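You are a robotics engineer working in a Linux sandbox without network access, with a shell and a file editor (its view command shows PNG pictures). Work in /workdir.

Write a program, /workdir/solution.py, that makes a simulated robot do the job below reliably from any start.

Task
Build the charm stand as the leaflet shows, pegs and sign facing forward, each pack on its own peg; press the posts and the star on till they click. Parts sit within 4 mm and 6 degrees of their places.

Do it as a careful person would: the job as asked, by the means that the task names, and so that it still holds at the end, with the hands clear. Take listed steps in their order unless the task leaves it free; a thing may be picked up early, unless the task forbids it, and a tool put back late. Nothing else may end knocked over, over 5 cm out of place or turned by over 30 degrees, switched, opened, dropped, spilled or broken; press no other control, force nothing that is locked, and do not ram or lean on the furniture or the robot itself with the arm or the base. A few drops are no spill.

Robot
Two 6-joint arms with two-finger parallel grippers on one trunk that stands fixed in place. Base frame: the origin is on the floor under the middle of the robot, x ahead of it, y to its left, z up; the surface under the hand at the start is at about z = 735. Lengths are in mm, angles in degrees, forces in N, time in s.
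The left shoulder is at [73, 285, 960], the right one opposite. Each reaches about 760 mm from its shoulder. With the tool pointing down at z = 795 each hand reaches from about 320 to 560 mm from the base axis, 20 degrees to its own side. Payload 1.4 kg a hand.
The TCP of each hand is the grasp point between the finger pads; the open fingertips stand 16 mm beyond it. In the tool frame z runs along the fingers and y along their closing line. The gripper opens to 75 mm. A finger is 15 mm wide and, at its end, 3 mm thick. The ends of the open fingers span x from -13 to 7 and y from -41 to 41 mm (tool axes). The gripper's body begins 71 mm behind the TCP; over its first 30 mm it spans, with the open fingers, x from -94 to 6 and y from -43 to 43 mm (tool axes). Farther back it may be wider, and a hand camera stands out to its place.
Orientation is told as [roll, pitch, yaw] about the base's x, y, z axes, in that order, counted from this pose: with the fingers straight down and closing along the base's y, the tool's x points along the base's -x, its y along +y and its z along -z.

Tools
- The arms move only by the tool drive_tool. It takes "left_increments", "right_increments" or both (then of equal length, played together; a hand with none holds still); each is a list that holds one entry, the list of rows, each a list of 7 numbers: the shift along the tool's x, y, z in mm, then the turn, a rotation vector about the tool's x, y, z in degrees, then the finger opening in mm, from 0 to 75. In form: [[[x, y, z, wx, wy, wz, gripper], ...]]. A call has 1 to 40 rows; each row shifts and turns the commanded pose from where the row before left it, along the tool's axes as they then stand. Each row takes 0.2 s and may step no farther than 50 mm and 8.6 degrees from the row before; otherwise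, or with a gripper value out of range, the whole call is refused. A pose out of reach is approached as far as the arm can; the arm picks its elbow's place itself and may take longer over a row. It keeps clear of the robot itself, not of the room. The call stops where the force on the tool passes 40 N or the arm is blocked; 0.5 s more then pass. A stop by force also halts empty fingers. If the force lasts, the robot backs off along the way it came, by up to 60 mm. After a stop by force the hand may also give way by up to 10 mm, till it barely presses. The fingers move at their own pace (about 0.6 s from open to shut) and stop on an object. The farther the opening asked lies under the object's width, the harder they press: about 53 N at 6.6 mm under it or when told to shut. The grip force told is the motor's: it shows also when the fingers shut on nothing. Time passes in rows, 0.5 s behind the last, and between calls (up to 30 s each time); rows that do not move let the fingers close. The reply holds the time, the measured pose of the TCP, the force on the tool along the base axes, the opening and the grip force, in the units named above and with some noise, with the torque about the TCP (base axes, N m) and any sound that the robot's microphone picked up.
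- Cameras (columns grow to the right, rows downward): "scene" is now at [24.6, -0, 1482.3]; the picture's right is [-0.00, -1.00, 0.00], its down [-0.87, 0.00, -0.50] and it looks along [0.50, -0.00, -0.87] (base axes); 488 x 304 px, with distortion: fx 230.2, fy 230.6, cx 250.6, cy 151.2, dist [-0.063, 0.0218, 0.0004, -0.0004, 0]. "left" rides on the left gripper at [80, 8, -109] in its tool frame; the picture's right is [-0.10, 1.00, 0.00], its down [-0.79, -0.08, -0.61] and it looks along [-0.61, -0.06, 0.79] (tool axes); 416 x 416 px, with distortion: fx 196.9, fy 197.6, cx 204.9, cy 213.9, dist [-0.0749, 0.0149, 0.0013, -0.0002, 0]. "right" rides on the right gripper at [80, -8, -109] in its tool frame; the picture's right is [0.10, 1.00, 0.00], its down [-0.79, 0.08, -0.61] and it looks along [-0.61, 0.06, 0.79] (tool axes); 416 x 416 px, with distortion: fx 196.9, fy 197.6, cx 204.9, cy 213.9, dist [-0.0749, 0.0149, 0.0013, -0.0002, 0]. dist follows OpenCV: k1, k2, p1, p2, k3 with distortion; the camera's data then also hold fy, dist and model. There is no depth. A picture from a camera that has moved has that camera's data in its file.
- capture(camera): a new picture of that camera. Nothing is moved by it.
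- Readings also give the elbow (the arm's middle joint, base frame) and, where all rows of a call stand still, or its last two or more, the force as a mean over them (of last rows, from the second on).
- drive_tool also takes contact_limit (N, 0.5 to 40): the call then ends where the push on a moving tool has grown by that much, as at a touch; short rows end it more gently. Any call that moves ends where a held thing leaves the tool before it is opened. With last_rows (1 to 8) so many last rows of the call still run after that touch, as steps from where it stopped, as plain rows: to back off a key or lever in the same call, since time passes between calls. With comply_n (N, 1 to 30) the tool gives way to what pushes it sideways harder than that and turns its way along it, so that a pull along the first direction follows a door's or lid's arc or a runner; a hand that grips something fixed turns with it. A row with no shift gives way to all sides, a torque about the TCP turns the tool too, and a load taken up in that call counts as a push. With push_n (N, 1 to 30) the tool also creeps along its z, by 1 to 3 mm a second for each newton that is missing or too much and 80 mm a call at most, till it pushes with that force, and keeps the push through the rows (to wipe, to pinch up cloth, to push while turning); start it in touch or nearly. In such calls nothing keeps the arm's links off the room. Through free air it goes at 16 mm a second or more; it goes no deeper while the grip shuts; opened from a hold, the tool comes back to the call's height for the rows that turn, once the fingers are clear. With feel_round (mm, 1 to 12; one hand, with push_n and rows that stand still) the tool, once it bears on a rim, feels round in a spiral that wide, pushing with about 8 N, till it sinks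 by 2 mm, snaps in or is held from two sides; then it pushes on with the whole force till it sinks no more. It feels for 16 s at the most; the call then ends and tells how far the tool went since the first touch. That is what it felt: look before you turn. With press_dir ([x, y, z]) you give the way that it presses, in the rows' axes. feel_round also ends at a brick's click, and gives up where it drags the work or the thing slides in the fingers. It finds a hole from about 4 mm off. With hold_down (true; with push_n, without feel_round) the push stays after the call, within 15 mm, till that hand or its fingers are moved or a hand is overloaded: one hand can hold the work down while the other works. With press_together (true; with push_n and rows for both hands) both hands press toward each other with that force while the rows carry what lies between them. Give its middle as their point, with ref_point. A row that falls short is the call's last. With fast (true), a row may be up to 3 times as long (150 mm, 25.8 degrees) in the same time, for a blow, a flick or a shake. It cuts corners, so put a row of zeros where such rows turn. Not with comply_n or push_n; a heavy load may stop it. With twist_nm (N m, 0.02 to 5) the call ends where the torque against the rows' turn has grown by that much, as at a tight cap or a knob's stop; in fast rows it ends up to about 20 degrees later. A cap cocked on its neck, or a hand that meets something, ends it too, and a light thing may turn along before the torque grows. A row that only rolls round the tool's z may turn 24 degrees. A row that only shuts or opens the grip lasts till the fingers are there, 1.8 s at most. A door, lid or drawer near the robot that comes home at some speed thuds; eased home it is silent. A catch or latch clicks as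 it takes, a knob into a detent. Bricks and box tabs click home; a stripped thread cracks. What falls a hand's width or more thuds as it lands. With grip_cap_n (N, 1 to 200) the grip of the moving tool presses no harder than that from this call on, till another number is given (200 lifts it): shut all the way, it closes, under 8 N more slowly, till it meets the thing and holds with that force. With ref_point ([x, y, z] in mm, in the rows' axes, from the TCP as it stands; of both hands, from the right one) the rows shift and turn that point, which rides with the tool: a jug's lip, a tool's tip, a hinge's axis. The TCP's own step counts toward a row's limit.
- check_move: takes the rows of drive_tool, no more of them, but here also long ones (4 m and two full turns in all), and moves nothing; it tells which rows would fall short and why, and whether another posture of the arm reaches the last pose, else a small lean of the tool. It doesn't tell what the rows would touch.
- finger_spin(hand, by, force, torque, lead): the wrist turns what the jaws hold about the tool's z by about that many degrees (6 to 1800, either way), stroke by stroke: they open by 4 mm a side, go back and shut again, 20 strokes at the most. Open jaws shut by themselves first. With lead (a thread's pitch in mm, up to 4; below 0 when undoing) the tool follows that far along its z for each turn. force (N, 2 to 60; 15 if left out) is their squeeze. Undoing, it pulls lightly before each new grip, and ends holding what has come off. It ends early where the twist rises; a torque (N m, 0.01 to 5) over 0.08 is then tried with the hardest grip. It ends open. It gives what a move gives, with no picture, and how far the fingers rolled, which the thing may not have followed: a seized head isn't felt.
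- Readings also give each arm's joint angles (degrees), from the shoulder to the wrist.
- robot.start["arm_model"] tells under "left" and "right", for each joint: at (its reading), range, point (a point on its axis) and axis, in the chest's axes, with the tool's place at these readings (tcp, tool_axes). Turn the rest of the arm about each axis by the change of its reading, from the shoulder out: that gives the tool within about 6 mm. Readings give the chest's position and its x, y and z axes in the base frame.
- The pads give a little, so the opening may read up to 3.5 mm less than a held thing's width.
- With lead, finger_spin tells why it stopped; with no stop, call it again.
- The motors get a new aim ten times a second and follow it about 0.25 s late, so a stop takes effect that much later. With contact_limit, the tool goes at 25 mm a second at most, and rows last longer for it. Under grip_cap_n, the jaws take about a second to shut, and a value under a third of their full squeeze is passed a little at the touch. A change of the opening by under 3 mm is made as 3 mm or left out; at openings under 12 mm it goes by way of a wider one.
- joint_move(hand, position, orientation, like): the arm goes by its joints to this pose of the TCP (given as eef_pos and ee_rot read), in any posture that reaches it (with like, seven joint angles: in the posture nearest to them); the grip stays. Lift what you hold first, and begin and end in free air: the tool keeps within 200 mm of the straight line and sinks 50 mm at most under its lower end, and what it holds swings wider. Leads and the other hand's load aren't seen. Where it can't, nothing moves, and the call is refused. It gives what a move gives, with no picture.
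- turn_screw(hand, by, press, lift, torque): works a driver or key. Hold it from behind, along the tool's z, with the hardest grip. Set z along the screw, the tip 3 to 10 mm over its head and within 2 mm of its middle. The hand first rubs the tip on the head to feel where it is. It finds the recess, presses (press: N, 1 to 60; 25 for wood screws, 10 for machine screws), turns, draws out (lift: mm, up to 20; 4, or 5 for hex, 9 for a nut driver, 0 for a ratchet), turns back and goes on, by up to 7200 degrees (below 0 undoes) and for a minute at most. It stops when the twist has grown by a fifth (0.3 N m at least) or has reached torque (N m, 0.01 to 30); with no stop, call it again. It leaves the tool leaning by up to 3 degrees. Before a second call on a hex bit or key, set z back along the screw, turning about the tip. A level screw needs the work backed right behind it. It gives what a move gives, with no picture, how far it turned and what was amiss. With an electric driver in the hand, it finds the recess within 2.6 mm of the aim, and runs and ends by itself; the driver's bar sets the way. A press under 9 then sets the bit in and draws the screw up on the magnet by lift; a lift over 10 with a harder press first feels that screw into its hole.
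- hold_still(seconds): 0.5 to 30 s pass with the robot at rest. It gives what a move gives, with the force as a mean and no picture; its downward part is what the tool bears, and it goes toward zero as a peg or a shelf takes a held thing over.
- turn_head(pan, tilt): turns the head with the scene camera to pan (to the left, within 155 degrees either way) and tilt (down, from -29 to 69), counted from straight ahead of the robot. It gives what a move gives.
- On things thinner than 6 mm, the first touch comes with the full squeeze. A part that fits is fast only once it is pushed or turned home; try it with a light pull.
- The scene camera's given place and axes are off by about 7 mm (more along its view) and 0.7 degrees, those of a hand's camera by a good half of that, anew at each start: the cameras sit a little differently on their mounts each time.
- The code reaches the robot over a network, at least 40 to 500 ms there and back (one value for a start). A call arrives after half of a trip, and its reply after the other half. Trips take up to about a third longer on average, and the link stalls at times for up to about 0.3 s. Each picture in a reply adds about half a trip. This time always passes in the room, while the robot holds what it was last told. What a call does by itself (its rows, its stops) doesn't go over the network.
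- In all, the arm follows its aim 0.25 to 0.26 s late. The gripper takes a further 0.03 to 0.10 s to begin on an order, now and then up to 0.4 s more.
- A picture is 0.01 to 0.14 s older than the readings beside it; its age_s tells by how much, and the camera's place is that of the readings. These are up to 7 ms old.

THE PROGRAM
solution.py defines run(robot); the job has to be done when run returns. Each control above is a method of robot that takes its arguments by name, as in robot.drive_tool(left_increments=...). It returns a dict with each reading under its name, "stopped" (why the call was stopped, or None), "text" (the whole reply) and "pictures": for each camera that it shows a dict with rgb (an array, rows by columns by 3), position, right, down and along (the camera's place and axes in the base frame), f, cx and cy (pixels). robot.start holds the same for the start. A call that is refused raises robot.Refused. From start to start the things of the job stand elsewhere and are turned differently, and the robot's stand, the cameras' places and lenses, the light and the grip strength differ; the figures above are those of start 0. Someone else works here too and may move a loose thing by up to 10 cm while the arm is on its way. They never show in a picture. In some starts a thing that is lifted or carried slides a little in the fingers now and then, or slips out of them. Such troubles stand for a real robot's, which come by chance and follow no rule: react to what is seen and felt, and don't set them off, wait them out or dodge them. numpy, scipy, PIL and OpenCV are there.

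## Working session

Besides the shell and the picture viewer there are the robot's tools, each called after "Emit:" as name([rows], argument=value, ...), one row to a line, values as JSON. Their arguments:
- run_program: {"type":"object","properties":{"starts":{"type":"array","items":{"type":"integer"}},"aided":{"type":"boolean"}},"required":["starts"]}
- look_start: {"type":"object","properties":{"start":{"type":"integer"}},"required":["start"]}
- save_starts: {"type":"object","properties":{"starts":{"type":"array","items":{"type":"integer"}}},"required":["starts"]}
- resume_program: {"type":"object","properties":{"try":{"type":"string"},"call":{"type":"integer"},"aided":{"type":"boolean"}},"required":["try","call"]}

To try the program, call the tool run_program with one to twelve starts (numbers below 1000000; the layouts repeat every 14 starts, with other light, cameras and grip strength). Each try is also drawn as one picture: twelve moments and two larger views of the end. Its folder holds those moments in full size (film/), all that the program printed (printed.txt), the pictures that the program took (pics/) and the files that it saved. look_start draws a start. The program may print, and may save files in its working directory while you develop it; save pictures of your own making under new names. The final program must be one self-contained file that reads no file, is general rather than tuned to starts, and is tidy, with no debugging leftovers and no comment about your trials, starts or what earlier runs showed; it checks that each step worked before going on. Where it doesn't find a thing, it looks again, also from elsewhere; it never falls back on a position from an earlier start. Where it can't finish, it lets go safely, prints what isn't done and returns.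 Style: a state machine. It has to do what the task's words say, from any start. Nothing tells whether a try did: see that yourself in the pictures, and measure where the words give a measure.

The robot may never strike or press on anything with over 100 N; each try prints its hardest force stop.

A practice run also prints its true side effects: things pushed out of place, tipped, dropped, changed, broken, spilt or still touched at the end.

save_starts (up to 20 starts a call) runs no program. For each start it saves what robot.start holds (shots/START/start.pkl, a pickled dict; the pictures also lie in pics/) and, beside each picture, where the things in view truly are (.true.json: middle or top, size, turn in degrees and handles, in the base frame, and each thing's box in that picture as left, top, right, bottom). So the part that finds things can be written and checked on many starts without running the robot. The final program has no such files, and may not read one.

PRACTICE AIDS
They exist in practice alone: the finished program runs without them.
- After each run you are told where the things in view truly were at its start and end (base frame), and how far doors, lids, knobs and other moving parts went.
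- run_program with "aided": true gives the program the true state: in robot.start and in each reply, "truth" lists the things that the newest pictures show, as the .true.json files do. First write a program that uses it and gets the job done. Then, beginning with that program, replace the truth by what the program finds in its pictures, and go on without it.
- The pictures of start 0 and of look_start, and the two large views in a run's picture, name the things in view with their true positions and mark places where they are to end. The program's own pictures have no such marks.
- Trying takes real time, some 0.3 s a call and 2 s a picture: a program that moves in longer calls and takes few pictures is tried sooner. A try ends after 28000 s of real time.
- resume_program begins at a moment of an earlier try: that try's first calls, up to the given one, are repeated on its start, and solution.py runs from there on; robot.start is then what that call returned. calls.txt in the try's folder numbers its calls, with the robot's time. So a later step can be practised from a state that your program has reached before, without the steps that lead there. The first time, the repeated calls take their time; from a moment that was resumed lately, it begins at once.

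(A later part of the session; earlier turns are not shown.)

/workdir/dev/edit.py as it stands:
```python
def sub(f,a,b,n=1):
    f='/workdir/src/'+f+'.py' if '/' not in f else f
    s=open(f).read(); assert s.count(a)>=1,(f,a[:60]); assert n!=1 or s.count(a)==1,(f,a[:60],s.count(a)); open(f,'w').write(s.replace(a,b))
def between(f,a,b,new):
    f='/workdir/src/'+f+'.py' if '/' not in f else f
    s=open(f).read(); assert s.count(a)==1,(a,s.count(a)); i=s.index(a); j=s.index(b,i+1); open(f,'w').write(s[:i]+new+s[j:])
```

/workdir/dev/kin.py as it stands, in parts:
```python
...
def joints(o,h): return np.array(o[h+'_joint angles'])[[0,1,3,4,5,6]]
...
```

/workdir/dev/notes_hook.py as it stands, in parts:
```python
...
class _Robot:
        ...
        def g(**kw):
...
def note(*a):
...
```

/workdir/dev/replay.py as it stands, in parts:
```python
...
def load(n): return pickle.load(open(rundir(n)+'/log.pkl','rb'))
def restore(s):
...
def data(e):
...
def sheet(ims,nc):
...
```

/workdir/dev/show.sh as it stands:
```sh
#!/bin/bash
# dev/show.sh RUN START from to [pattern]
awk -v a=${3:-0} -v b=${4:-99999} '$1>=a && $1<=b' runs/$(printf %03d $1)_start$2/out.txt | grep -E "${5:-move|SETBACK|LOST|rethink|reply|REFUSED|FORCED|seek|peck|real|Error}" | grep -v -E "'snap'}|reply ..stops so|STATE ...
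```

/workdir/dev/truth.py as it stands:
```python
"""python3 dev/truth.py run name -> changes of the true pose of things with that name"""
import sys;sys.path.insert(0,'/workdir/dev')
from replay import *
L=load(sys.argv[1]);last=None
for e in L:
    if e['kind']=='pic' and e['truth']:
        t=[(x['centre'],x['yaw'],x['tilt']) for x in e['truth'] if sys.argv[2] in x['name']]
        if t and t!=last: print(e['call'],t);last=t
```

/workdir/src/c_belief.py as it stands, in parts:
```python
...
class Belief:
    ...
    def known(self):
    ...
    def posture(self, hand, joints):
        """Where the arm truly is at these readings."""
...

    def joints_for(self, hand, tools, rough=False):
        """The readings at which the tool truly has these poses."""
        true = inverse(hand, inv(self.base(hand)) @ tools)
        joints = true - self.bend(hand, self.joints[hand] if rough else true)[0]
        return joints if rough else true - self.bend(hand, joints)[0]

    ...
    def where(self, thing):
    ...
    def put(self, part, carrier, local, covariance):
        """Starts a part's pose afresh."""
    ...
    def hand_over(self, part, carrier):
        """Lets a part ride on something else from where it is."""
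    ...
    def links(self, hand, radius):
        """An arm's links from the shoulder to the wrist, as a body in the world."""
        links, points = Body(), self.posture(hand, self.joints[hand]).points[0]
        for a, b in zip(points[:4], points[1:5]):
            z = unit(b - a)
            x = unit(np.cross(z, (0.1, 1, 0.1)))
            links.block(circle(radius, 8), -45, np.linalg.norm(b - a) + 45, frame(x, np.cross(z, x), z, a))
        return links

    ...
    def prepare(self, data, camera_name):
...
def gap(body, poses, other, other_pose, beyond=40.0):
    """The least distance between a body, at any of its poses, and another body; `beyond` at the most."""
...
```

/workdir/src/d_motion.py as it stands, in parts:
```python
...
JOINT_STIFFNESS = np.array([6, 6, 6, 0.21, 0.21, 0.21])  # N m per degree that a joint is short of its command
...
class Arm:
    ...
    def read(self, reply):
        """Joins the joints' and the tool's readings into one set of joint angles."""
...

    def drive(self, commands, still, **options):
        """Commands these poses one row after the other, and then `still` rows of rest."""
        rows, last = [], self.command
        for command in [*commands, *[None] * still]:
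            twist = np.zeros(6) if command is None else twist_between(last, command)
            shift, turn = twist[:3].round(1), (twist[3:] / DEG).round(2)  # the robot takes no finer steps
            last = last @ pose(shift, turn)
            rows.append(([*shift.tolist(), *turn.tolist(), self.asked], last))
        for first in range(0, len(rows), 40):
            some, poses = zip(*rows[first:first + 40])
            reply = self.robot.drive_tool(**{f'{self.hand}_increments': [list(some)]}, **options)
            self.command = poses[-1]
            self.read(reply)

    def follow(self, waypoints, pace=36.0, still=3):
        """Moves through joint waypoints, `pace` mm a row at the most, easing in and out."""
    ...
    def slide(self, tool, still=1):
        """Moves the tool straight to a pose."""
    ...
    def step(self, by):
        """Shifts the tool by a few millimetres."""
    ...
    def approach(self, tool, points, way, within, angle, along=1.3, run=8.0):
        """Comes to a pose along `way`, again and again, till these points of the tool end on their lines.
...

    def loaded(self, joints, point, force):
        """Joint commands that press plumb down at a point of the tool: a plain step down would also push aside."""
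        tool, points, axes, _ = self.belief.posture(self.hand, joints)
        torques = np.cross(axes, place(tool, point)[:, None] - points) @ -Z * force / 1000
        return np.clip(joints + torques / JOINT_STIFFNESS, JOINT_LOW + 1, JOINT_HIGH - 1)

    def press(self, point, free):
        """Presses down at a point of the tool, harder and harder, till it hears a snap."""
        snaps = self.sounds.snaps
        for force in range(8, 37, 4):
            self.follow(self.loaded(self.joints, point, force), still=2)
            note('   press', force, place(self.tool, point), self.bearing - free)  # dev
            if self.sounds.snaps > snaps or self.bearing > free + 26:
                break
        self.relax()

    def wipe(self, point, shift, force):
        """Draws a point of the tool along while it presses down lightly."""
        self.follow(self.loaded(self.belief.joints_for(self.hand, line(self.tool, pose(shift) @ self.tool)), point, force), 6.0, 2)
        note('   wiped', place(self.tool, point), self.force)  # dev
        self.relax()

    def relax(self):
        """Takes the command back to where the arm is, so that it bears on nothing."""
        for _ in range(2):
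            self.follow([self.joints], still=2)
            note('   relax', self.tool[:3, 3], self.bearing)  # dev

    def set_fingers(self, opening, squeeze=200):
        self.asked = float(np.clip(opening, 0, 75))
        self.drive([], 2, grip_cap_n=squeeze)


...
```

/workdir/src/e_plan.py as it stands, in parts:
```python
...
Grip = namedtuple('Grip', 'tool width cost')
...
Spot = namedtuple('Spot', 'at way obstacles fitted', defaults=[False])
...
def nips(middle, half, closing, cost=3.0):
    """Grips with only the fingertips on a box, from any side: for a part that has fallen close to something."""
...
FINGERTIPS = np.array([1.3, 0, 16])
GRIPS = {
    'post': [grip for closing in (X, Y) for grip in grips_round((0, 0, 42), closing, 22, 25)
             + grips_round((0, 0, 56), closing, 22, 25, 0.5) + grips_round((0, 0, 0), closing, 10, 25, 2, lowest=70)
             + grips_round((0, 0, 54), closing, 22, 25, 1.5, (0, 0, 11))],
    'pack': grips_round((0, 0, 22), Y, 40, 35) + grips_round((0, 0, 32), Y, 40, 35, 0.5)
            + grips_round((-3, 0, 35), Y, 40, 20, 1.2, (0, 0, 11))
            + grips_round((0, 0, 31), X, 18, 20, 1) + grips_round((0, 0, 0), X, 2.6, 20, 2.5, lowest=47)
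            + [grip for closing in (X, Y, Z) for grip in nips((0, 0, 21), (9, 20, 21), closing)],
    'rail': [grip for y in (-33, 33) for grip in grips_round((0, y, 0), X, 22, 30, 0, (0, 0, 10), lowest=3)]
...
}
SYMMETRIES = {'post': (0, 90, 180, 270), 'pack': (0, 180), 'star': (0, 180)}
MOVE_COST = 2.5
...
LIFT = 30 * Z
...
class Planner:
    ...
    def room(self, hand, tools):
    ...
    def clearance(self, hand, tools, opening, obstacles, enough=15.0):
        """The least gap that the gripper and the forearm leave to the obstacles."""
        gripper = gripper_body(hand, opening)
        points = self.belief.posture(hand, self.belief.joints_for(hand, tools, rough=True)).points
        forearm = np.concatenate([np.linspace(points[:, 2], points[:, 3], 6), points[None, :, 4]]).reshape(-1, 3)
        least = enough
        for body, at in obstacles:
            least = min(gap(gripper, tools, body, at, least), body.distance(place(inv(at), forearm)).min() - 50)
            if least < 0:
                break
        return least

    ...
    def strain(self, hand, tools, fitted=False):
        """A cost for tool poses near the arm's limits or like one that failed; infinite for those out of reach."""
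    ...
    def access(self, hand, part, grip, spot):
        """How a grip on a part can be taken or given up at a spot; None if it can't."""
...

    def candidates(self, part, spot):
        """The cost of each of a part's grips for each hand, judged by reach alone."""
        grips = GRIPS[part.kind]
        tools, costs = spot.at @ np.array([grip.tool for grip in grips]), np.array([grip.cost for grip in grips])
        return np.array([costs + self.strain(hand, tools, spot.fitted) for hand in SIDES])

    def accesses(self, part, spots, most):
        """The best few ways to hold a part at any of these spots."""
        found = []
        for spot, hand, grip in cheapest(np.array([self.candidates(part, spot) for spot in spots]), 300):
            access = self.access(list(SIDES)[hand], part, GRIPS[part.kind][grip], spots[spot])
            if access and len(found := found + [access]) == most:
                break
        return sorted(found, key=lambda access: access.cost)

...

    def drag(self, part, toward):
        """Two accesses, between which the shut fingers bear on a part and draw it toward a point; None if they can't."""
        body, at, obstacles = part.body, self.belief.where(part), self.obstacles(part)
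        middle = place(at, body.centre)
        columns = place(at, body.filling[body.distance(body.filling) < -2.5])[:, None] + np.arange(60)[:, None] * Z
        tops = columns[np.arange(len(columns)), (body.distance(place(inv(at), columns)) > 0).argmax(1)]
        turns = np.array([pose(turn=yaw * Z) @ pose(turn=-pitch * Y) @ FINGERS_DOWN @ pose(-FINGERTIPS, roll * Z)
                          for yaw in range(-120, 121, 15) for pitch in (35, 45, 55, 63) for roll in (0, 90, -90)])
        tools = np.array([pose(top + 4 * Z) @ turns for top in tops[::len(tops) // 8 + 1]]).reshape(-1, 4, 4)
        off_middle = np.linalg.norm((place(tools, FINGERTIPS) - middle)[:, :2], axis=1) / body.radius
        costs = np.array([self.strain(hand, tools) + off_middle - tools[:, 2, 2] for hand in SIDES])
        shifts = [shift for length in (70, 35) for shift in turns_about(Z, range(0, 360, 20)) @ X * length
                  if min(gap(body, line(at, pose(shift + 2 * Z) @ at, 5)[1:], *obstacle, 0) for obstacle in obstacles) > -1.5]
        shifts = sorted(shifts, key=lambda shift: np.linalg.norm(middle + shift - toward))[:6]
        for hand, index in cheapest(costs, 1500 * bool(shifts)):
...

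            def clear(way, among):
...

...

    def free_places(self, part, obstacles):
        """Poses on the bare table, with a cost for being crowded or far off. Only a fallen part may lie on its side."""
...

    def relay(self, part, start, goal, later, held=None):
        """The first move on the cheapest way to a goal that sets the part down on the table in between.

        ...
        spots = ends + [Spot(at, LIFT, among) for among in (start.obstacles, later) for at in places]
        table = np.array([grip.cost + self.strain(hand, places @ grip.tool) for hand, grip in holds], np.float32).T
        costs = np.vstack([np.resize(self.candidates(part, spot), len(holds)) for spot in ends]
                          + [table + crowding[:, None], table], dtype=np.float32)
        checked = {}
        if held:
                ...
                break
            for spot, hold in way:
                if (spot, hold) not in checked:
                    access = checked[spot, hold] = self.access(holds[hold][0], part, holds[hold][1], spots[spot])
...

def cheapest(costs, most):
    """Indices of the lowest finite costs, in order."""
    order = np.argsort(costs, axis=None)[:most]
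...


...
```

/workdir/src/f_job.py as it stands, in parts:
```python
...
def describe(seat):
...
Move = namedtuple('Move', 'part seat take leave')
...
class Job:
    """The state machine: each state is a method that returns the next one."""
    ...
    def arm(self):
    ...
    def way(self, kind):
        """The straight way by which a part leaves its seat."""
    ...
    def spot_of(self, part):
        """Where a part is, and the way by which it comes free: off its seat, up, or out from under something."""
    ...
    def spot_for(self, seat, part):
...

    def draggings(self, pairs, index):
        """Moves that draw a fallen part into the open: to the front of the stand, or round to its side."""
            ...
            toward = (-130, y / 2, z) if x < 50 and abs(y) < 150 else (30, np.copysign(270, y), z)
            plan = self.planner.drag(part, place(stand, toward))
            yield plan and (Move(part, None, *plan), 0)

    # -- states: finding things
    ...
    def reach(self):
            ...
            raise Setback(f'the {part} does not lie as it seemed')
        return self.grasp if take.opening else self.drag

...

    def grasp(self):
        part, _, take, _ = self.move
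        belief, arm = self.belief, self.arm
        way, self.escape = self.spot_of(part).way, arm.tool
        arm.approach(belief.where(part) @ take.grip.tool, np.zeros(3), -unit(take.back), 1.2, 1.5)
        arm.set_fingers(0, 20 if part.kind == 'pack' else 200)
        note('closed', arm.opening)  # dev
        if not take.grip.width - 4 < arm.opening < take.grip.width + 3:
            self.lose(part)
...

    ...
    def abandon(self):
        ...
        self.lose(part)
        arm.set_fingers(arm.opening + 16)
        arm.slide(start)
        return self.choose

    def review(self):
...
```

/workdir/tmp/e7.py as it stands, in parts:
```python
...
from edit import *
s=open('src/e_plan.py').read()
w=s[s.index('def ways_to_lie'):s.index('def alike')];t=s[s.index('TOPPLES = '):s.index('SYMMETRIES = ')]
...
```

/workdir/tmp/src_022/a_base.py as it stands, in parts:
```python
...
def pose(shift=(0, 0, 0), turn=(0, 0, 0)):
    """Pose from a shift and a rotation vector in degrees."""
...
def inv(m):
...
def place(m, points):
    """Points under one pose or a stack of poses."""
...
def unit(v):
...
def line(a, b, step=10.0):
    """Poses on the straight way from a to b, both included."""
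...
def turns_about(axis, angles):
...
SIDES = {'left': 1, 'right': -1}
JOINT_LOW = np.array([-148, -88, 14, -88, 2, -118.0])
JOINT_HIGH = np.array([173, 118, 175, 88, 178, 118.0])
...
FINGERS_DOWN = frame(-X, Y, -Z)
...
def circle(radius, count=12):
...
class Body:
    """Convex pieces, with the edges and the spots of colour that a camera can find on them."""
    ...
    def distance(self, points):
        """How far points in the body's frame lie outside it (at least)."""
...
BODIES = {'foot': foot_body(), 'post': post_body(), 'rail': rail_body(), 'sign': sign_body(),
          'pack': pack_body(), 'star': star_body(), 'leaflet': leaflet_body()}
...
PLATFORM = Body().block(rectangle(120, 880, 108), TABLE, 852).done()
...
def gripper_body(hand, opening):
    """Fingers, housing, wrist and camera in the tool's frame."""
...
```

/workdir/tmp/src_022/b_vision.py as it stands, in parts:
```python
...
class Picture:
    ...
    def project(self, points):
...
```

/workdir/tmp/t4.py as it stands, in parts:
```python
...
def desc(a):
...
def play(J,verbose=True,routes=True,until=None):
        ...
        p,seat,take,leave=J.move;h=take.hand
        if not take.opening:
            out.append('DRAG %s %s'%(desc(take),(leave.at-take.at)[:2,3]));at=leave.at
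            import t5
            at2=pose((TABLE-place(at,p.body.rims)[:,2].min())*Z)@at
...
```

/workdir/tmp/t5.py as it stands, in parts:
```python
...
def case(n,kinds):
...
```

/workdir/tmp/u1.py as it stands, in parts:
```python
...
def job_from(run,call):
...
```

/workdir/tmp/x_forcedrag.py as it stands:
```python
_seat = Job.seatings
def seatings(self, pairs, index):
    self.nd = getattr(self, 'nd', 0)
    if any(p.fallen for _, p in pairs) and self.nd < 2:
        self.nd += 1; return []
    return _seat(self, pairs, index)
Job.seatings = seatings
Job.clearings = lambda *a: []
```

View /workdir/tmp/a.png

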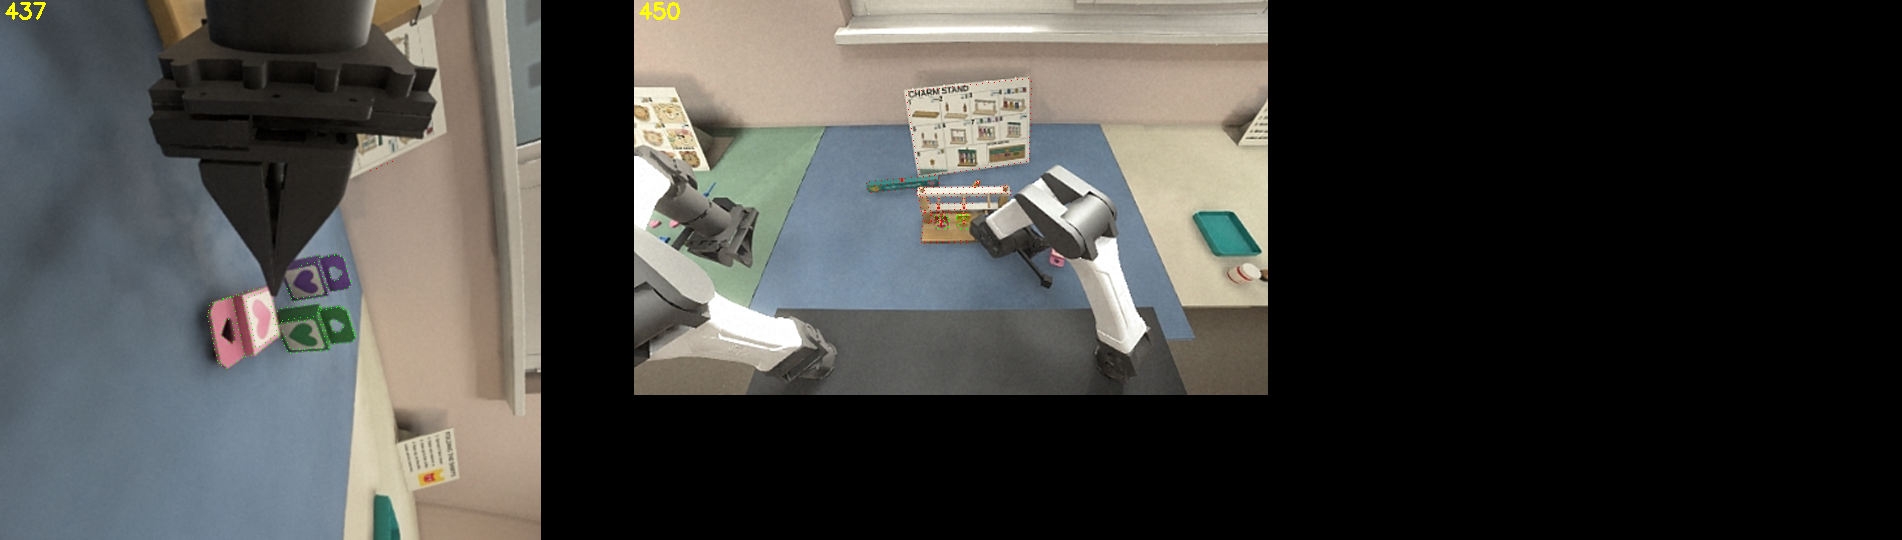

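```bash
cd /workdir && cat > tmp/u2.py <<'E'
import sys;sys.path.insert(0,'/workdir/tmp')
from u1 import *
ims=[]
for run,c,k,hand in eval(sys.argv[1]):
    e={e['call']:e for e in load(run) if e['kind']=='pic'}[c];B=restore(e['after']);d=data(e);pic=B.prepare(d,e['camera'])
    im=cv2.resize(np.ascontiguousarray(d['rgb'][:,:,::-1]),None,fx=k,fy=k,interpolation=cv2.INTER_CUBIC)
    im=np.uint8(255*(im/255.)**.7)
    W=inv(pic.pose);T=B.where(hand);P=B.posture(hand,B.joints[hand])
    for cs in gripper_body(hand,B.opening[hand]).corners:
        cv2.polylines(im,[cv2.convexHull(np.int32((pic.project(place(W@T,cs))+.5)*k))],True,(0,255,0),1)
    pts=P.points[0]
    for i,p in enumerate([pts[2],pts[3],pts[4]]):
        q=place(W,p);u=(pic.project(q)+.5)*k;cv2.circle(im,tuple(np.int32(u)),int(50*pic.focal[0]/q[2]*k),(0,0,255),1)
        a=P.axes[0][i+2];uu=(pic.project(place(W,np.array([p,p+50*a])))+.5)*k;cv2.line(im,tuple(np.int32(uu[0])),tuple(np.int32(uu[1])),(255,0,0),2)
    u=np.int32((pic.project(place(W,pts[4]))+.5)*k);im=cv2.copyMakeBorder(im,300,300,300,300,0)[u[1]+30:u[1]+570,u[0]+30:u[0]+570];ims.append(im)
sheet(ims,2)
E
python3 - <<'E'
import sys;sys.path.insert(0,'/workdir/tmp')
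from u1 import *
J=job_from('23:17',437);B=J.belief
for e in load('23:17'):
    if e['kind']=='drive' and 443<=e['call']<=449:
        T=B.posture('right',e['joints']);ob=[(p.body,B.where(p)) for p in B.known() if p.seat or p is B.foot]
        print(e['call'],J.planner.clearance('right',T.tool,0,ob,60),min(gap(gripper_body('right',0),T.tool,b,a,60) for b,a in ob),T.points[0,2:5].round().tolist())
for e in load('23:17'):
    if e['kind']=='pic' and e['camera']=='scene': print(e['call'],end=' ')
E
python3 tmp/u2.py "[('23:17',450,4,'right'),('23:17',479,4,'left'),('23:17',568,4,'left'),('23:17',725,4,'left')]"
```

```text
443 14.055131589904335 14.055131589904335 [[230.0, -180.0, 1143.0], [315.0, -120.0, 913.0], [305.0, -128.0, 841.0]]
444 14.36984340505424 14.36984340505424 [[231.0, -179.0, 1143.0], [315.0, -121.0, 912.0], [305.0, -129.0, 839.0]]
445 11.233256730307573 13.44557718528139 [[243.0, -188.0, 1137.0], [343.0, -126.0, 914.0], [338.0, -130.0, 840.0]]
446 11.486727807915315 12.79799018441674 [[243.0, -187.0, 1137.0], [342.0, -125.0, 914.0], [336.0, -130.0, 840.0]]
447 11.511427605381982 12.808441870765904 [[242.0, -186.0, 1137.0], [342.0, -124.0, 914.0], [336.0, -129.0, 841.0]]
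448 11.206031647670386 16.880109212356615 [[240.0, -188.0, 1140.0], [343.0, -125.0, 919.0], [336.0, -130.0, 845.0]]
449 18.505557799911685 24.23098599619263 [[220.0, -171.0, 1146.0], [335.0, -80.0, 940.0], [318.0, -95.0, 870.0]]
427 429 450 452 479 481 530 568 593 631 660 690 725 787 
```

View /workdir/tmp/a.png

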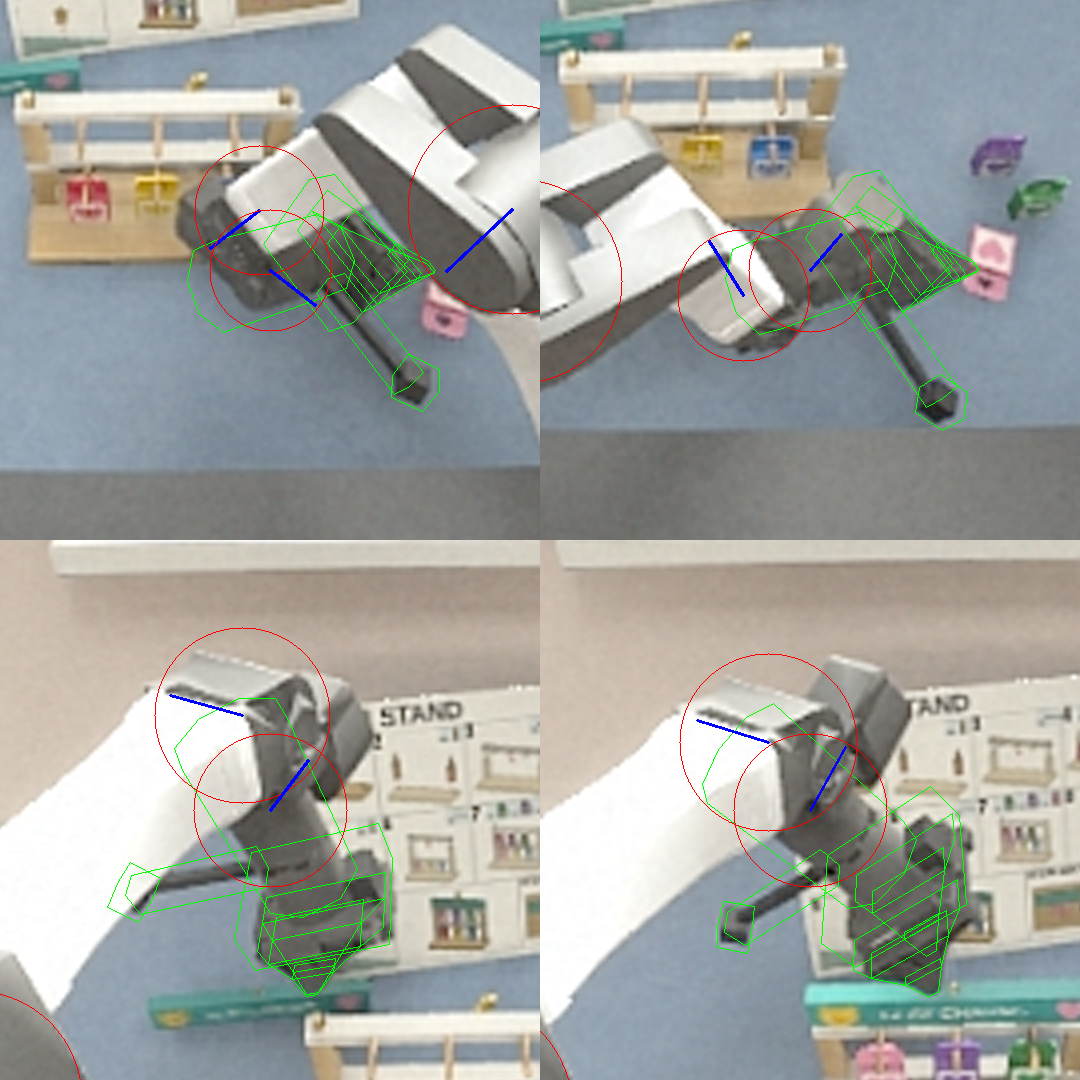

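```bash
cd /workdir && python3 - <<'E'
import sys; sys.path.insert(0,'dev')
from edit import *
between('src/d_motion.py',"    def loaded(self, joints, point, force):","    def relax(self):",'''    def press(self, point, free):
        """Presses down at a point of the tool, harder and harder, till it hears a snap.

        Each joint is sent as far past its place as a plumb force needs: a plain step down would push aside.
        """
        snaps = self.sounds.snaps
        for force in range(8, 37, 4):
            tool, points, axes, _ = (value[0] for value in self.belief.posture(self.hand, self.joints))
            torques = np.cross(axes, place(tool, point) - points) @ -Z * force / 1000
            self.follow([np.clip(self.joints + torques / JOINT_STIFFNESS, JOINT_LOW + 1, JOINT_HIGH - 1)], still=2)
            note('   press', force, place(self.tool, point), self.bearing - free)  # dev
            if self.sounds.snaps > snaps or self.bearing > free + 26:
                break
        self.relax()

''')
sub('src/c_belief.py',"""    def joints_for(self, hand, tools, rough=False):
""",'''    def bones(self, hand, joints):
        """The arm's bends from the shoulder to the wrist, and the motor that stands out from the wrist."""
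        _, points, axes, _ = self.posture(hand, joints)
        points[:, 5] = points[:, 4] + 62 * SIDES[hand] * axes[:, 4]
        return points

    def joints_for(self, hand, tools, rough=False):
''')
sub('src/c_belief.py',"""        links, points = Body(), self.posture(hand, self.joints[hand]).points[0]
        for a, b in zip(points[:4], points[1:5]):
""","""        links, points = Body(), self.bones(hand, self.joints[hand])[0]
        for a, b in zip(points, points[1:]):
""")
sub('src/e_plan.py',"""        points = self.belief.posture(hand, self.belief.joints_for(hand, tools, rough=True)).points
        forearm = np.concatenate([np.linspace(points[:, 2], points[:, 3], 6), points[None, :, 4]]).reshape(-1, 3)
""","""        bones = self.belief.bones(hand, self.belief.joints_for(hand, tools, rough=True)).swapaxes(0, 1)
        forearm = np.r_[np.linspace(bones[2], bones[3], 6), bones[4:]].reshape(-1, 3)
""")
between('src/e_plan.py',"    def drag(self, part, toward):","    def free_places(",'''    def tug(self, part, toward):
        """Two accesses for pinching a part in any way at all and drawing it toward a point; None if there are none."""
        body, at, obstacles = part.body, self.belief.where(part), self.obstacles(part)
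        middle, rims = place(at, body.centre), place(at, body.rims)
        shifts = [shift for length in (80, 40) for shift in turns_about(Z, range(0, 360, 20)) @ X * length + 3 * Z
                  if min(gap(body, line(at, pose(shift) @ at, 5)[1:], *obstacle, 0) for obstacle in obstacles) > -2]
        shifts = sorted(shifts, key=lambda shift: np.linalg.norm(middle + shift - toward))[:6]
        points = place(at, body.filling[body.distance(body.filling) < -2.5][:16])
        points[:, 2] = np.maximum(points[:, 2], rims[:, 2].min() + 10)
        grips = []
        for point, yaw, pitch in itertools.product(points, range(-120, 121, 12), (-30, -15, 0, 15, 30, 42, 52, 60)):
            tool = pose(point, yaw * Z) @ pose(turn=-pitch * Y) @ FINGERS_DOWN @ pose(4 * Z - FINGERTIPS)
            x, y, z = place(inv(tool), rims).T
            between = y[(x < 9) & (z < 19) & (x - z > -25)]
            if len(between) and np.ptp(between) < 66:
                cost = np.ptp(between) / 15 + np.linalg.norm(point - middle) / body.radius
                grips.append(Grip(inv(at) @ tool @ pose((between.min() + between.max()) / 2 * Y), np.ptp(between), cost))
        for hand, index in cheapest(self.candidates(grips, Spot(at, LIFT, obstacles)), 1200):
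            hand, grip = list(SIDES)[hand], grips[index]
            if self.clearance(hand, (at @ grip.tool)[None], grip.width + 8, obstacles, 3) < 3:
                continue
            for shift in shifts:
                take = self.access(hand, part, grip, Spot(at, shift, obstacles))
                leave = take and self.access(hand, part, grip, Spot(pose(shift) @ at, Z, obstacles))
                if leave:
                    return take, leave
        return None

''')
between('src/e_plan.py',"    def candidates(self, part, spot):","    def accesses(",'''    def candidates(self, grips, spot):
        """The cost of each of a part's grips for each hand, judged by reach alone."""
        tools, costs = spot.at @ np.array([grip.tool for grip in grips]), np.array([grip.cost for grip in grips])
        return np.array([costs + self.strain(hand, tools, spot.fitted) for hand in SIDES])

''')
sub('src/e_plan.py',"self.candidates(part, ","self.candidates(GRIPS[part.kind], ",9)
sub('src/f_job.py',"""            plan = self.planner.drag(part, place(stand, toward))
            yield plan and (Move(part, None, *plan), 0)
""","""            plan = self.planner.tug(part, place(stand, toward))
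            yield plan and (Move(part, OUT, *plan), 0)
""".replace('OUT','None'))
sub('src/f_job.py',"draggings","tugs",9)
between('src/f_job.py',"        return self.grasp if take.opening else self.drag","    def grasp(self):",'''        return self.grasp if any(take.grip is grip for grip in GRIPS[part.kind]) else self.tug

    def tug(self):
        """Pinches a part as it lies, draws it out and puts it down again; it is then looked for anew."""
        part, _, take, leave = self.move
        self.shut_fingers()
        self.planner.failures.append((take.hand, self.arm.tool))
        self.belief.hand_over(part, take.hand)
        self.arm.shift(3 * Z)
        self.arm.shift((leave.at - take.at)[:3, 3] - 3 * Z)
        self.escape = pose(leave.back) @ self.arm.tool
        return self.abandon

    def shut_fingers(self):
        part, _, take, _ = self.move
        self.escape = self.arm.tool
        self.arm.approach(self.belief.where(part) @ take.grip.tool, np.zeros(3), -unit(take.back), 1.2, 1.5)
        self.arm.set_fingers(0, 20 if part.kind == 'pack' else 200)
        note('closed', self.arm.opening)  # dev

''')
sub('src/f_job.py',"""        way, self.escape = self.spot_of(part).way, arm.tool
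        arm.approach(belief.where(part) @ take.grip.tool, np.zeros(3), -unit(take.back), 1.2, 1.5)
        arm.set_fingers(0, 20 if part.kind == 'pack' else 200)
        note('closed', arm.opening)  # dev
""","""        way = self.spot_of(part).way
        self.shut_fingers()
""")
sub('src/f_job.py',"""        arm.set_fingers(arm.opening + 16)
        arm.slide(start)
        return self.choose
""","""        arm.set_fingers(max(arm.opening + 12, self.move.leave.opening))
        arm.slide(start)
        if self.escape is not None:
            arm.slide(self.escape)
        return self.choose
""")
s=open('/workdir/tmp/t4.py').read()
s=s.replace("if not take.opening:","if not any(take.grip is g for g in GRIPS[p.kind]):").replace("at=leave.at\n","at=pose(-3*Z)@leave.at\n")
open('/workdir/tmp/t4.py','w').write(s)
E
grep -n "self.escape" src/f_job.py | wc -l
(timeout 570 python3 -W ignore tmp/t5.py pack "[108,112,113,123,141,133,102]" v > tmp/o1 2>&1 &  timeout 570 python3 -W ignore tmp/t5.py post,star "[203,205,207,209,211,213,215,217,219,228]" v > tmp/o2 2>&1; wait); cat tmp/o1 tmp/o2 | cut -c1-260
```

```text
14
108 OK  38s pack rest 1 foot [-10. -58.] 158 3 [('foot', 0), ('post', 10)] DRAG r w42 p59 y-12 c6.4 [-61.  51.] | >red pack@3 l w40 p39 y-26 c3.9>[ 285. -135.] 90 c3.0 | red r w40 p-37 y90 c2.3>c2.3
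112 OK  20s pack rest 1 table [-73. 117.] 94 2 [('foot', 1)] DRAG l w20 p-14 y-119 c2.3 [-61. -51.] | red r w40 p-30 y94 c2.5>c2.5
113 OK  49s pack rest 1 foot [ 32. -48.] 61 4 [('foot', 0), ('post', 12)] DRAG r w27 p52 y12 c5.1 [-80.   0.] | DRAG r w20 p-30 y-84 c3.9 [-38.  14.] | >red pack@3 r w40 p14 y61 c4.3>[ 285. -180.] 90 c3.0 | red r w40 p-37 y90 c2.3>c2.3
123 OK  42s pack rest 1 foot [ 4. 28.] 99 3 [('foot', 0), ('post', 36)] DRAG l w48 p52 y24 c6.1 [-80.   0.] | DRAG l w23 p0 y-119 c2.5 [-38. -14.] | red r w40 p-37 y98 c2.3>c2.3
141 OK  34s pack rest 1 foot [-17. -85.] 192 3 [('foot', 0), ('post', 1)] DRAG r w40 p59 y12 c5.0 [-61.  51.] | >red pack@3 l w40 p53 y18 c3.0>[ 285. -135.] 90 c3.0 | red r w40 p-37 y90 c2.3>c2.3
133 BAD 13s pack rest 1 lean25 [  61. -154.] 314 2 [('foot', 0), ('rail', 34), ('post', 6)] NOROUTE green pack right green pack r w40 p-24 y-40 c3.2>r w40 p82 y0 c2.1 | green r w40 p-24 y-40 c3.2>c2.1
102 OK  181s pack rest 2 foot [-17.   7.] 52 6 [('foot', 0), ('rail', 25), ('red ', 16), ('blue', 28)] DRAG r w18 p59 y-36 c5.1 [-75. -27.] | DRAG r w18 p14 y-36 c2.2 [-38.  14.] | DRAG l w18 p0 y-36 c1.4 [-7. 39.] | >yellow pack@5 l w18 p0 y-37 c3.0>[240.  45
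203 OK  61s star rest 2 table [81. 46.] 310 4 [('foot', 11)] DRAG l w21 p-29 y96 c5.0 [-14.  79.] | DRAG l w22 p-15 y83 c4.5 [-14.  79.] | >star@13 l w8 p9 y40 c3.5>[510. 270.] 180 c3.5 | star l w8 p-31 y89 c0.5>c3.4
205 BAD 19s star rest 3 table [102.  -8.] 48 0 [('foot', 24)] 
207 BAD 28s star rest 1 lean38 [ 61. -30.] 172 0 [('foot', 0)] 
209 OK  71s star rest 1 table [ 86. -49.] 266 3 [('foot', 17)] DRAG r w32 p-30 y-84 c6.3 [-14. -79.] | DRAG r w32 p-14 y-84 c4.3 [ 14. -79.] | star r w32 p-35 y-93 c2.8>c7.5
211 BAD 26s star rest 1 foot [ 46. -41.] 358 0 [('foot', 0), ('rail', 37), ('yell', 24), ('blue', 24)] 
213 OK  44s star rest 1 table [115.   9.] 300 3 [('foot', 34)] DRAG l w28 p29 y-83 c4.5 [14. 79.] | >star@13 l w20 p16 y-59 c4.0>[555. 180.] 90 c4.1 | star l w32 p-35 y90 c2.8>c7.3
215 BAD 17s star rest 3 foot [21.  3.] 208 0 [('foot', 0), ('red ', 27), ('yell', 3), ('blue', 31)] 
217 BAD 17s star rest 2 lean2 [63. 13.] 326 0 [('foot', 0), ('yell', 36)] 
219 OK  55s star rest 1 table [86. 49.] 293 3 [('foot', 16), ('post', 37)] DRAG l w28 p52 y-95 c5.4 [14. 79.] | >star@13 l w32 p9 y-66 c3.8>[555. 180.] 90 c3.5 | star l w32 p-35 y90 c2.8>c7.3
228 OK  28s post rest 1 table [102. -87.] 346 3 [('foot', 5), ('post', 19)] DRAG r w22 p14 y-11 c3.6 [-14. -79.] | >post@7 r w22 p7 y-13 c3.5>[ 510. -225.] -90 c3.5 | post r w22 p-37 y-90 c2.4>c3.8
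```

```bash
cd /workdir && cat >> tmp/x_forcedrag.py <<'E'
_plan = Job.plan
def plan(self):
    if any(p.seat and p.colour == 'pink' for p in self.parts): return self.finish
    return _plan(self)
Job.plan = plan
E
python3 dev/resume.py 22:17 426 tmp/x_forcedrag.py
```

```text
2602 lines
/workdir/runs/022_start17
```

Emit:
resume_program(try="runs/022_start17", call=426, aided=true)

```text
start 17: the program ran to its end; ended at 1116 s after 123 calls; force stops 0; side effects: none; picture: runs/024_start17/film.png
truly, at the start (base frame, mm): peg rail middle [300.0, 262.0, 742.0], turned -103.0 degrees; red bear pack middle [605.0, -186.0, 768.0], turned -84.0 degrees; yellow bear pack middle [308.0, -210.0, 768.0], turned -82.0 degrees; blue bear pack middle [535.0, -348.0, 768.0], turned -79.0 degrees; peg rail middle [449.0, 282.0, 742.0], turned -98.0 degrees; pink heart pack middle [337.0, -289.0, 768.0], turned -118.0 degrees; purple heart pack middle [446.0, -304.0, 768.0], turned -89.0 degrees; green heart pack middle [396.0, -332.0, 768.0], turned -86.0 degrees; header sign middle [605.0, 211.0, 757.0], turned -84.0 degrees; square post middle [534.0, -196.0, 782.0], turned -93.0 degrees; square post middle [576.0, -274.0, 782.0], turned -101.0 degrees; square post middle [578.0, -330.0, 782.0], turned -108.0 degrees; square post middle [572.0, -404.0, 782.0], turned -92.0 degrees; star topper middle [595.0, -5.0, 754.0], turned -66.0 degrees; stand foot middle [433.0, 0.0, 751.0], turned -90.0 degrees
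truly, at the end (base frame, mm): peg rail middle [434.0, 0.0, 826.0], turned -90.0 degrees; red bear pack middle [424.0, 66.0, 802.0], turned -90.0 degrees; yellow bear pack middle [425.0, 0.0, 802.0], turned -90.0 degrees; blue bear pack middle [423.0, -66.0, 802.0], turned -90.0 degrees; peg rail middle [434.0, 0.0, 906.0], turned -90.0 degrees; pink heart pack middle [425.0, 66.0, 882.0], turned 90.0 degrees; purple heart pack middle [446.0, -304.0, 768.0], turned -89.0 degrees; green heart pack middle [396.0, -332.0, 768.0], turned -86.0 degrees; header sign middle [605.0, 211.0, 757.0], turned -84.0 degrees; square post middle [455.0, 112.0, 800.0], turned 0.0 degrees; square post middle [455.0, -112.0, 800.0], turned -91.0 degrees; square post middle [455.0, -112.0, 880.0], turned -1.0 degrees; square post middle [455.0, 112.0, 880.0], turned 90.0 degrees; star topper middle [597.0, -45.0, 754.0], turned -49.0 degrees; paint middle [268.0, -799.0, 762.0], turned -90.0 degrees
Setback: the right arm was stopped: stopped in row 8 (right hand): the held thing left the tool; the commanded pose is now the measured one.
Not done: purple pack, green pack, sign, star.
```

```bash
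cd /workdir && W=170 dev/show.sh 24 17 0 999 "move|SETBACK|LOST|inspect|closed|Error|peck|reply|rethink" ; python3 dev/truth.py 24:17 pink | cut -c1-60 | head -12
```

```text
431 inspect pink pack ([338.2 -282.1 742.5] [-1 0 -0]) 1.00 (0.93 1.00 1.00)
433 inspect pink pack ([337.4 -282.4 743.5] [-1 0 -0]) 2.00 (0.93 1.00 1.00) (0.91 1.00 1.00)
433 move pink pack None <R w23.8249 at[370 -272 754] p-29 y36 c3.2> <R w23.8249 at[408 -258 757] p-29 y36 c5.0>
441 closed 0.00
443 LOST pink pack
451 inspect pink pack ([322.1 -296 742.8] [-1 0 0]) 1.00 (0.91 1.00 1.00)
453 inspect pink pack ([319.8 -296.7 744.5] [1 -0 0]) 2.00 (0.91 1.00 1.00) (0.89 1.00 1.00)
453 move pink pack None <R w27.1048 at[348 -280 757] p-14 y48 c4.1> <R w27.1048 at[423 -253 760] p-14 y48 c3.8>
461 closed 0.00
466 LOST pink pack
474 inspect pink pack ([314.3 -312.8 741.7] [-1 -0 0]) 1.00 (0.93 1.00 1.00)
476 inspect pink pack ([313.1 -313.2 743.3] [-1 -0 0]) 2.00 (0.94 1.00 1.00) (0.90 1.00 1.00)
476 move pink pack None <R w40 at[322 -312 759] p14 y10 c3.0> <R w40 at[318 -249 760] p14 y-60 c3.0>
483 closed 39.00
496 move pink pack pack1@66 <R w40 at[309 -233 756] p-37 y120 c2.3> <R w40 at[415 64 891] p52 y0 c2.3>
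503 closed 39.30
505 reply {'stopped': 'stopped in row 8 (R hand): the held thing L the tool; ', 'heard': 'thud'}
505 SETBACK the R arm was stopped: stopped in row 8 (R hand): the held thing L the tool; 
505 LOST pink pack
511 inspect pink pack ([332.3 -232.6 743.4] [-1 0 0]) 1.00 (0.90 1.00 1.00)
513 inspect pink pack ([332.2 -232.8 743.2] [-1 0 0]) 2.00 (0.90 1.00 1.00) (0.93 0.82 1.00)
513 move pink pack pack1@66 <R w40 at[328 -225 755] p-37 y122 c2.3> <R w40 at[415 64 892] p52 y0 c2.3>
521 closed 39.30
427 [([334.0, -279.0, 744.0], -111.0, 90)]
447 [([319.0, -293.0, 744.0], -93.0, 90)]
470 [([310.0, -310.0, 744.0], -80.0, 90)]
486 [([311.0, -237.0, 775.0], -150.0, 89)]
495 [([311.0, -237.0, 744.0], -150.0, 90)]
507 [([330.0, -229.0, 744.0], -148.0, 90)]
524 [([348.0, -32.0, 895.0], 104.0, 24)]
526 [([379.0, 67.0, 889.0], 91.0, 2)]
532 [([395.0, 68.0, 886.0], 90.0, 1)]
535 [([395.0, 66.0, 886.0], 90.0, 1)]
537 [([412.0, 64.0, 889.0], 89.0, 0)]
547 [([425.0, 66.0, 882.0], 90.0, 1)]
```

```bash
cd /workdir && python3 - <<'E'
import sys; sys.path.insert(0,'dev')
from edit import *
between('src/e_plan.py',"    def tug(self, part, toward):","        for hand, index in cheapest(self.candidates(grips",'''    def tug(self, part, toward):
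        """Two accesses for drawing a part toward a point in a grip that may sit askew on it; None if there are none."""
        body, at, obstacles = part.body, self.belief.where(part), self.obstacles(part)
        shifts = [shift for length in (80, 40) for shift in turns_about(Z, range(0, 360, 20)) @ X * length + 3 * Z
                  if min(gap(body, line(at, pose(shift) @ at, 5)[1:], *obstacle, 0) for obstacle in obstacles) > -2]
        shifts = sorted(shifts, key=lambda shift: np.linalg.norm(place(at, body.centre) + shift - toward))[:6]
        skews = [(pose(10 * Z, (a, 0, b)) @ pose(-10 * Z), np.hypot(a, b)) for a, b in itertools.product(range(-24, 25, 12), repeat=2)]
        grips = [Grip(grip.tool @ skew, grip.width + angle / 5, grip.cost / 2 + angle / 10)
                 for grip in GRIPS[part.kind] for skew, angle in skews if angle < 30]
''')
sub('src/e_plan.py',"LIFT, obstacles)), 1200):","LIFT, obstacles)), 2500):")
sub('src/f_job.py',"self.arm.set_fingers(0, 20 if part.kind == 'pack' else 200)","self.arm.set_fingers(0)")
sub('src/d_motion.py',"""    def set_fingers(self, opening, squeeze=200):
        self.asked = float(np.clip(opening, 0, 75))
        self.drive([], 2, grip_cap_n=squeeze)
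""","""    def set_fingers(self, opening):
        self.asked = float(np.clip(opening, 0, 75))
        self.drive([], 2)
""")
sub('src/d_motion.py',"def drive(self, commands, still, **options):","def drive(self, commands, still):")
sub('src/d_motion.py',"[list(some)]}, **options)","[list(some)]})")
E
(timeout 570 python3 -W ignore tmp/t5.py pack "[108,112,113,123,141,102]" v > tmp/o1 2>&1 &  timeout 570 python3 -W ignore tmp/t5.py post,star "[203,205,209,213,219,228]" v > tmp/o2 2>&1; wait); cat tmp/o1 tmp/o2 | cut -c1-260
```

```text
108 OK  35s pack rest 1 foot [-10. -58.] 158 3 [('foot', 0), ('post', 10)] DRAG r w42 p44 y-21 c4.9 [-75.  27.] | >red pack@3 l w40 p34 y-24 c3.0>[ 285. -135.] 90 c3.0 | red r w40 p-37 y90 c2.3>c2.3
112 OK  36s pack rest 1 table [-73. 117.] 94 2 [('foot', 1)] DRAG r w44 p30 y4 c4.3 [-31. -26.] | red r w40 p-22 y94 c2.8>c2.8
113 BAD 23s pack rest 1 foot [ 32. -48.] 61 0 [('foot', 0), ('post', 12)] 
123 OK  38s pack rest 1 foot [ 4. 28.] 99 2 [('foot', 0), ('post', 36)] DRAG r w44 p57 y-13 c4.8 [-75. -27.] | red r w40 p-30 y83 c3.8>c2.5
141 OK  39s pack rest 1 foot [-17. -85.] 192 3 [('foot', 0), ('post', 1)] DRAG r w42 p57 y35 c4.8 [-61.  51.] | >red pack@3 l w40 p53 y18 c3.0>[ 285. -135.] 90 c3.0 | red r w40 p-37 y90 c2.3>c2.3
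102 BAD 242s pack rest 2 foot [-17.   7.] 52 8 [('foot', 0), ('rail', 25), ('red ', 16), ('blue', 28)] DRAG l w18 p60 y-37 c3.3 [-80.   0.] | DRAG r w18 p-7 y142 c1.5 [-40.   0.] | DRAG l w18 p22 y-37 c2.9 [ 38. -14.] | DRAG l w18 p22 y-37 c3.6 [-40.   0.] | D
203 BAD 22s star rest 2 table [81. 46.] 310 0 [('foot', 11)] 
205 BAD 24s star rest 3 table [102.  -8.] 48 0 [('foot', 24)] 
209 BAD 23s star rest 1 table [ 86. -49.] 266 0 [('foot', 17)] 
213 BAD 21s star rest 1 table [115.   9.] 300 0 [('foot', 34)] 
219 OK  62s star rest 1 table [86. 49.] 293 3 [('foot', 16), ('post', 37)] DRAG l w22 p24 y-66 c5.3 [14. 79.] | >star@13 l w32 p9 y-66 c3.8>[555. 180.] 90 c3.5 | star l w32 p-35 y90 c2.8>c7.3
228 OK  40s post rest 1 table [102. -87.] 346 3 [('foot', 5), ('post', 19)] DRAG r w25 p-1 y-25 c4.8 [-14. -79.] | >post@7 r w22 p7 y-13 c3.5>[ 510. -225.] -90 c3.5 | post r w22 p-37 y-90 c2.4>c3.8
```

```bash
cd /workdir && cat > tmp/u3.py <<'E'
import sys;sys.path.insert(0,'/workdir/tmp')
from t5 import *
J,p,seat,text=case(102,['pack']);B=J.belief
at=B.where(p);at=pose((-120,0,-18))@at;B.put(p,None,at,np.eye(6))
print(seat,[str(q.seat and describe(q.seat)) for q in J.parts if q.seat])
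P=J.planner
print([desc(a) for a in P.accesses(p,[J.spot_of(p)],5)])
print([desc(a) for a in P.accesses(p,[J.spot_for(seat,p)],5)])
import e_plan
oa=P.access;log=[]
def acc(h,part,g,spot):
    r=oa(h,part,g,spot);k='start' if spot.at is at or np.allclose(spot.at,at) else 'goal' if spot.at[2,3]>760 and spot.at[2,2]>.9 and spot.way[0]<-5 else 'table'
    log.append((k,r is not None,g.width,g.cost));return r
P.access=acc
t=time.time();print(J.relay(p,J.step()),time.time()-t);print(Counter((k,r,w) for k,r,w,c in log))
E
python3 -W ignore tmp/u3.py
```

```text
Seat(kind='pack', colour='yellow', tier=0, y=0) ['lower rail', 'red pack', 'blue pack', 'lower left post', 'lower right post']
['r w18 p0 y-37 c3.0', 'r w18 p-14 y-37 c3.1', 'r w18 p0 y142 c3.1', 'r w18 p14 y-37 c3.3', 'r w18 p-22 y-37 c4.9']
['r w40 p37 y0 c1.6', 'r w40 p45 y0 c1.9', 'l w40 p45 y0 c1.9', 'r w40 p37 y0 c2.0', 'l w40 p37 y0 c2.0']
None 31.393128395080566
Counter({('table', True, 18): 133, ('table', False, 18): 119, ('table', False, 40): 30, ('start', False, 18): 29, ('table', False, 2.6): 29, ('start', True, 18): 23, ('start', False, np.float64(42.0)): 17, ('table', True, 2.6): 15, ('goal', False, 18): 12, ('goal', False, 2.6): 8, ('start', False, 2.6): 4, ('table', True, 40): 2, ('goal', False, 40): 2})
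```

```bash
cd /workdir && cat > tmp/u3.py <<'E'
import sys;sys.path.insert(0,'/workdir/tmp')
from t5 import *
for k in GRIPS:
    print(k,len(GRIPS[k]),Counter(g.width for g in GRIPS[k] if gap(gripper_body('left',min(g.width+8,75)),g.tool,BODIES[k],np.eye(4),2)<1))
J,p,seat,text=case(102,['pack']);B=J.belief
at=B.where(p);at=pose((-120,0,-18))@at;B.put(p,None,at,np.eye(6))
P=J.planner
oa=P.access;log=[]
def acc(h,part,g,spot):
    r=oa(h,part,g,spot);k='start' if spot.at is at or np.allclose(spot.at,at) else 'goal' if spot.at[2,3]>760 and spot.at[2,2]>.9 and spot.way[0]<-5 else 'table'
    if r is None:
        tool=spot.at@g.tool;c=line(tool,pose(spot.way)@tool,15)
        why='room' if P.room(h,c).min()<1 else 'self' if gap(gripper_body(h,min(g.width+8,75)),g.tool,part.body,np.eye(4),2)<1 else 'platform' if P.clearance(h,c,g.width,spot.obstacles[-1:] if spot.obstacles[-1][0] is PLATFORM else [(PLATFORM,np.eye(4))])<3 else 'loaded' if P.clearance(h,c,g.width,spot.obstacles)<3 else 'empty'
        log.append((k,why))
    return r
P.access=acc
t=time.time();print(J.relay(p,J.step()) is not None,time.time()-t);print(Counter(log))
E
python3 -W ignore tmp/u3.py
```

```text
post 644 Counter()
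pack 562 Counter({np.float64(42.0): 48})
rail 356 Counter({22: 60, 14: 45, 4.6: 37})
sign 684 Counter({20: 148, 36: 84, 5.4: 2})
star 658 Counter({8: 46, 20: 42})
False 22.038900136947632
Counter({('table', 'platform'): 95, ('table', 'loaded'): 83, ('goal', 'loaded'): 20, ('start', 'loaded'): 17, ('start', 'self'): 17, ('start', 'platform'): 16, ('goal', 'room'): 2})
```

```bash
cd /workdir && python3 - <<'E'
import sys; sys.path.insert(0,'dev')
from edit import *
sub('src/e_plan.py',"for closing in (X, Y, Z) for grip in nips(","for closing in (X, Y) for grip in nips(")
sub('src/e_plan.py',"""SYMMETRIES = {""","""GRIPS = {kind: [grip for grip in grips if gap(gripper_body('left', grip.width + 8), grip.tool, BODIES[kind], np.eye(4), 2) > 1]
         for kind, grips in GRIPS.items()}
BULGES = np.array([(90, 0, -118), (40, 0, -120), (-44, 0, -166), (-44, 0, -225),
                   *itertools.product((6, -44, -94), (-44, 44), [-80])])  # of the hand, in the tool's frame
SYMMETRIES = {""")
sub('src/e_plan.py',"""        table = np.array([grip.cost + self.strain(hand, places @ grip.tool) for hand, grip in holds], np.float32).T
        costs = np.vstack([np.resize(self.candidates(GRIPS[part.kind], spot), len(holds)) for spot in ends]
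                          + [table + crowding[:, None], table], dtype=np.float32)
""","""        skylines = np.array([skyline(among) for among in (start.obstacles, later)])
        puts, takes = np.stack([self.over_table(hand, grip, places, skylines) for hand, grip in holds], -1)
        costs = np.vstack([np.resize(self.candidates(GRIPS[part.kind], spot), len(holds)) for spot in ends]
                          + [puts + crowding[:, None], takes], dtype=np.float32)
""")
sub('src/e_plan.py',"""    def relay(self, part, start, goal, later, held=None):
""",'''    def over_table(self, hand, grip, places, skylines):
        """For each skyline, the cost of a grip at each place; infinite where the hand's bulges would meet it."""
        tools = places @ grip.tool
        costs = np.tile(np.float32(grip.cost + self.strain(hand, tools)), (len(skylines), 1))
        reached = np.isfinite(costs[0])
        bulges = place(tools[reached], BULGES)
        columns, rows = np.moveaxis(cells(bulges), -1, 0)
        costs[:, reached] += np.where((skylines[:, rows, columns] > bulges[..., 2] - 15).any(-1), np.inf, 0)
        return costs

    def relay(self, part, start, goal, later, held=None):
''')
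sub('src/e_plan.py',"""            for spot, hold in way:
                if (spot, hold) not in checked:""","""            for spot, hold in sorted(way):
                if (spot, hold) not in checked:""")
sub('src/e_plan.py',"""def cheapest(costs, most):
""",'''def cells(points):
    return np.clip(np.int32(points[..., :2] / 10 + (0, 75)), 0, 149)


def skyline(obstacles):
    """The obstacles' heights, in cells of a centimetre."""
    heights = np.zeros((150, 150), np.float32)
    for points in sorted((place(at, corners) for body, at in obstacles for corners in body.corners), key=lambda p: p[:, 2].max()):
        cv2.fillConvexPoly(heights, cv2.convexHull(cells(points)), points[:, 2].max())
    return cv2.dilate(heights, np.ones((3, 3)))


def cheapest(costs, most):
''')
E
time python3 -W ignore tmp/u3.py
```

```text
post 644 Counter()
pack 514 Counter()
rail 214 Counter()
sign 450 Counter()
star 570 Counter()
True 7.886492490768433
Counter({('goal', 'loaded'): 34, ('start', 'loaded'): 13, ('table', 'loaded'): 9, ('goal', 'room'): 2, ('table', 'platform'): 1})
real	0m9.499s
user	0m11.635s
sys	0m1.099s
```

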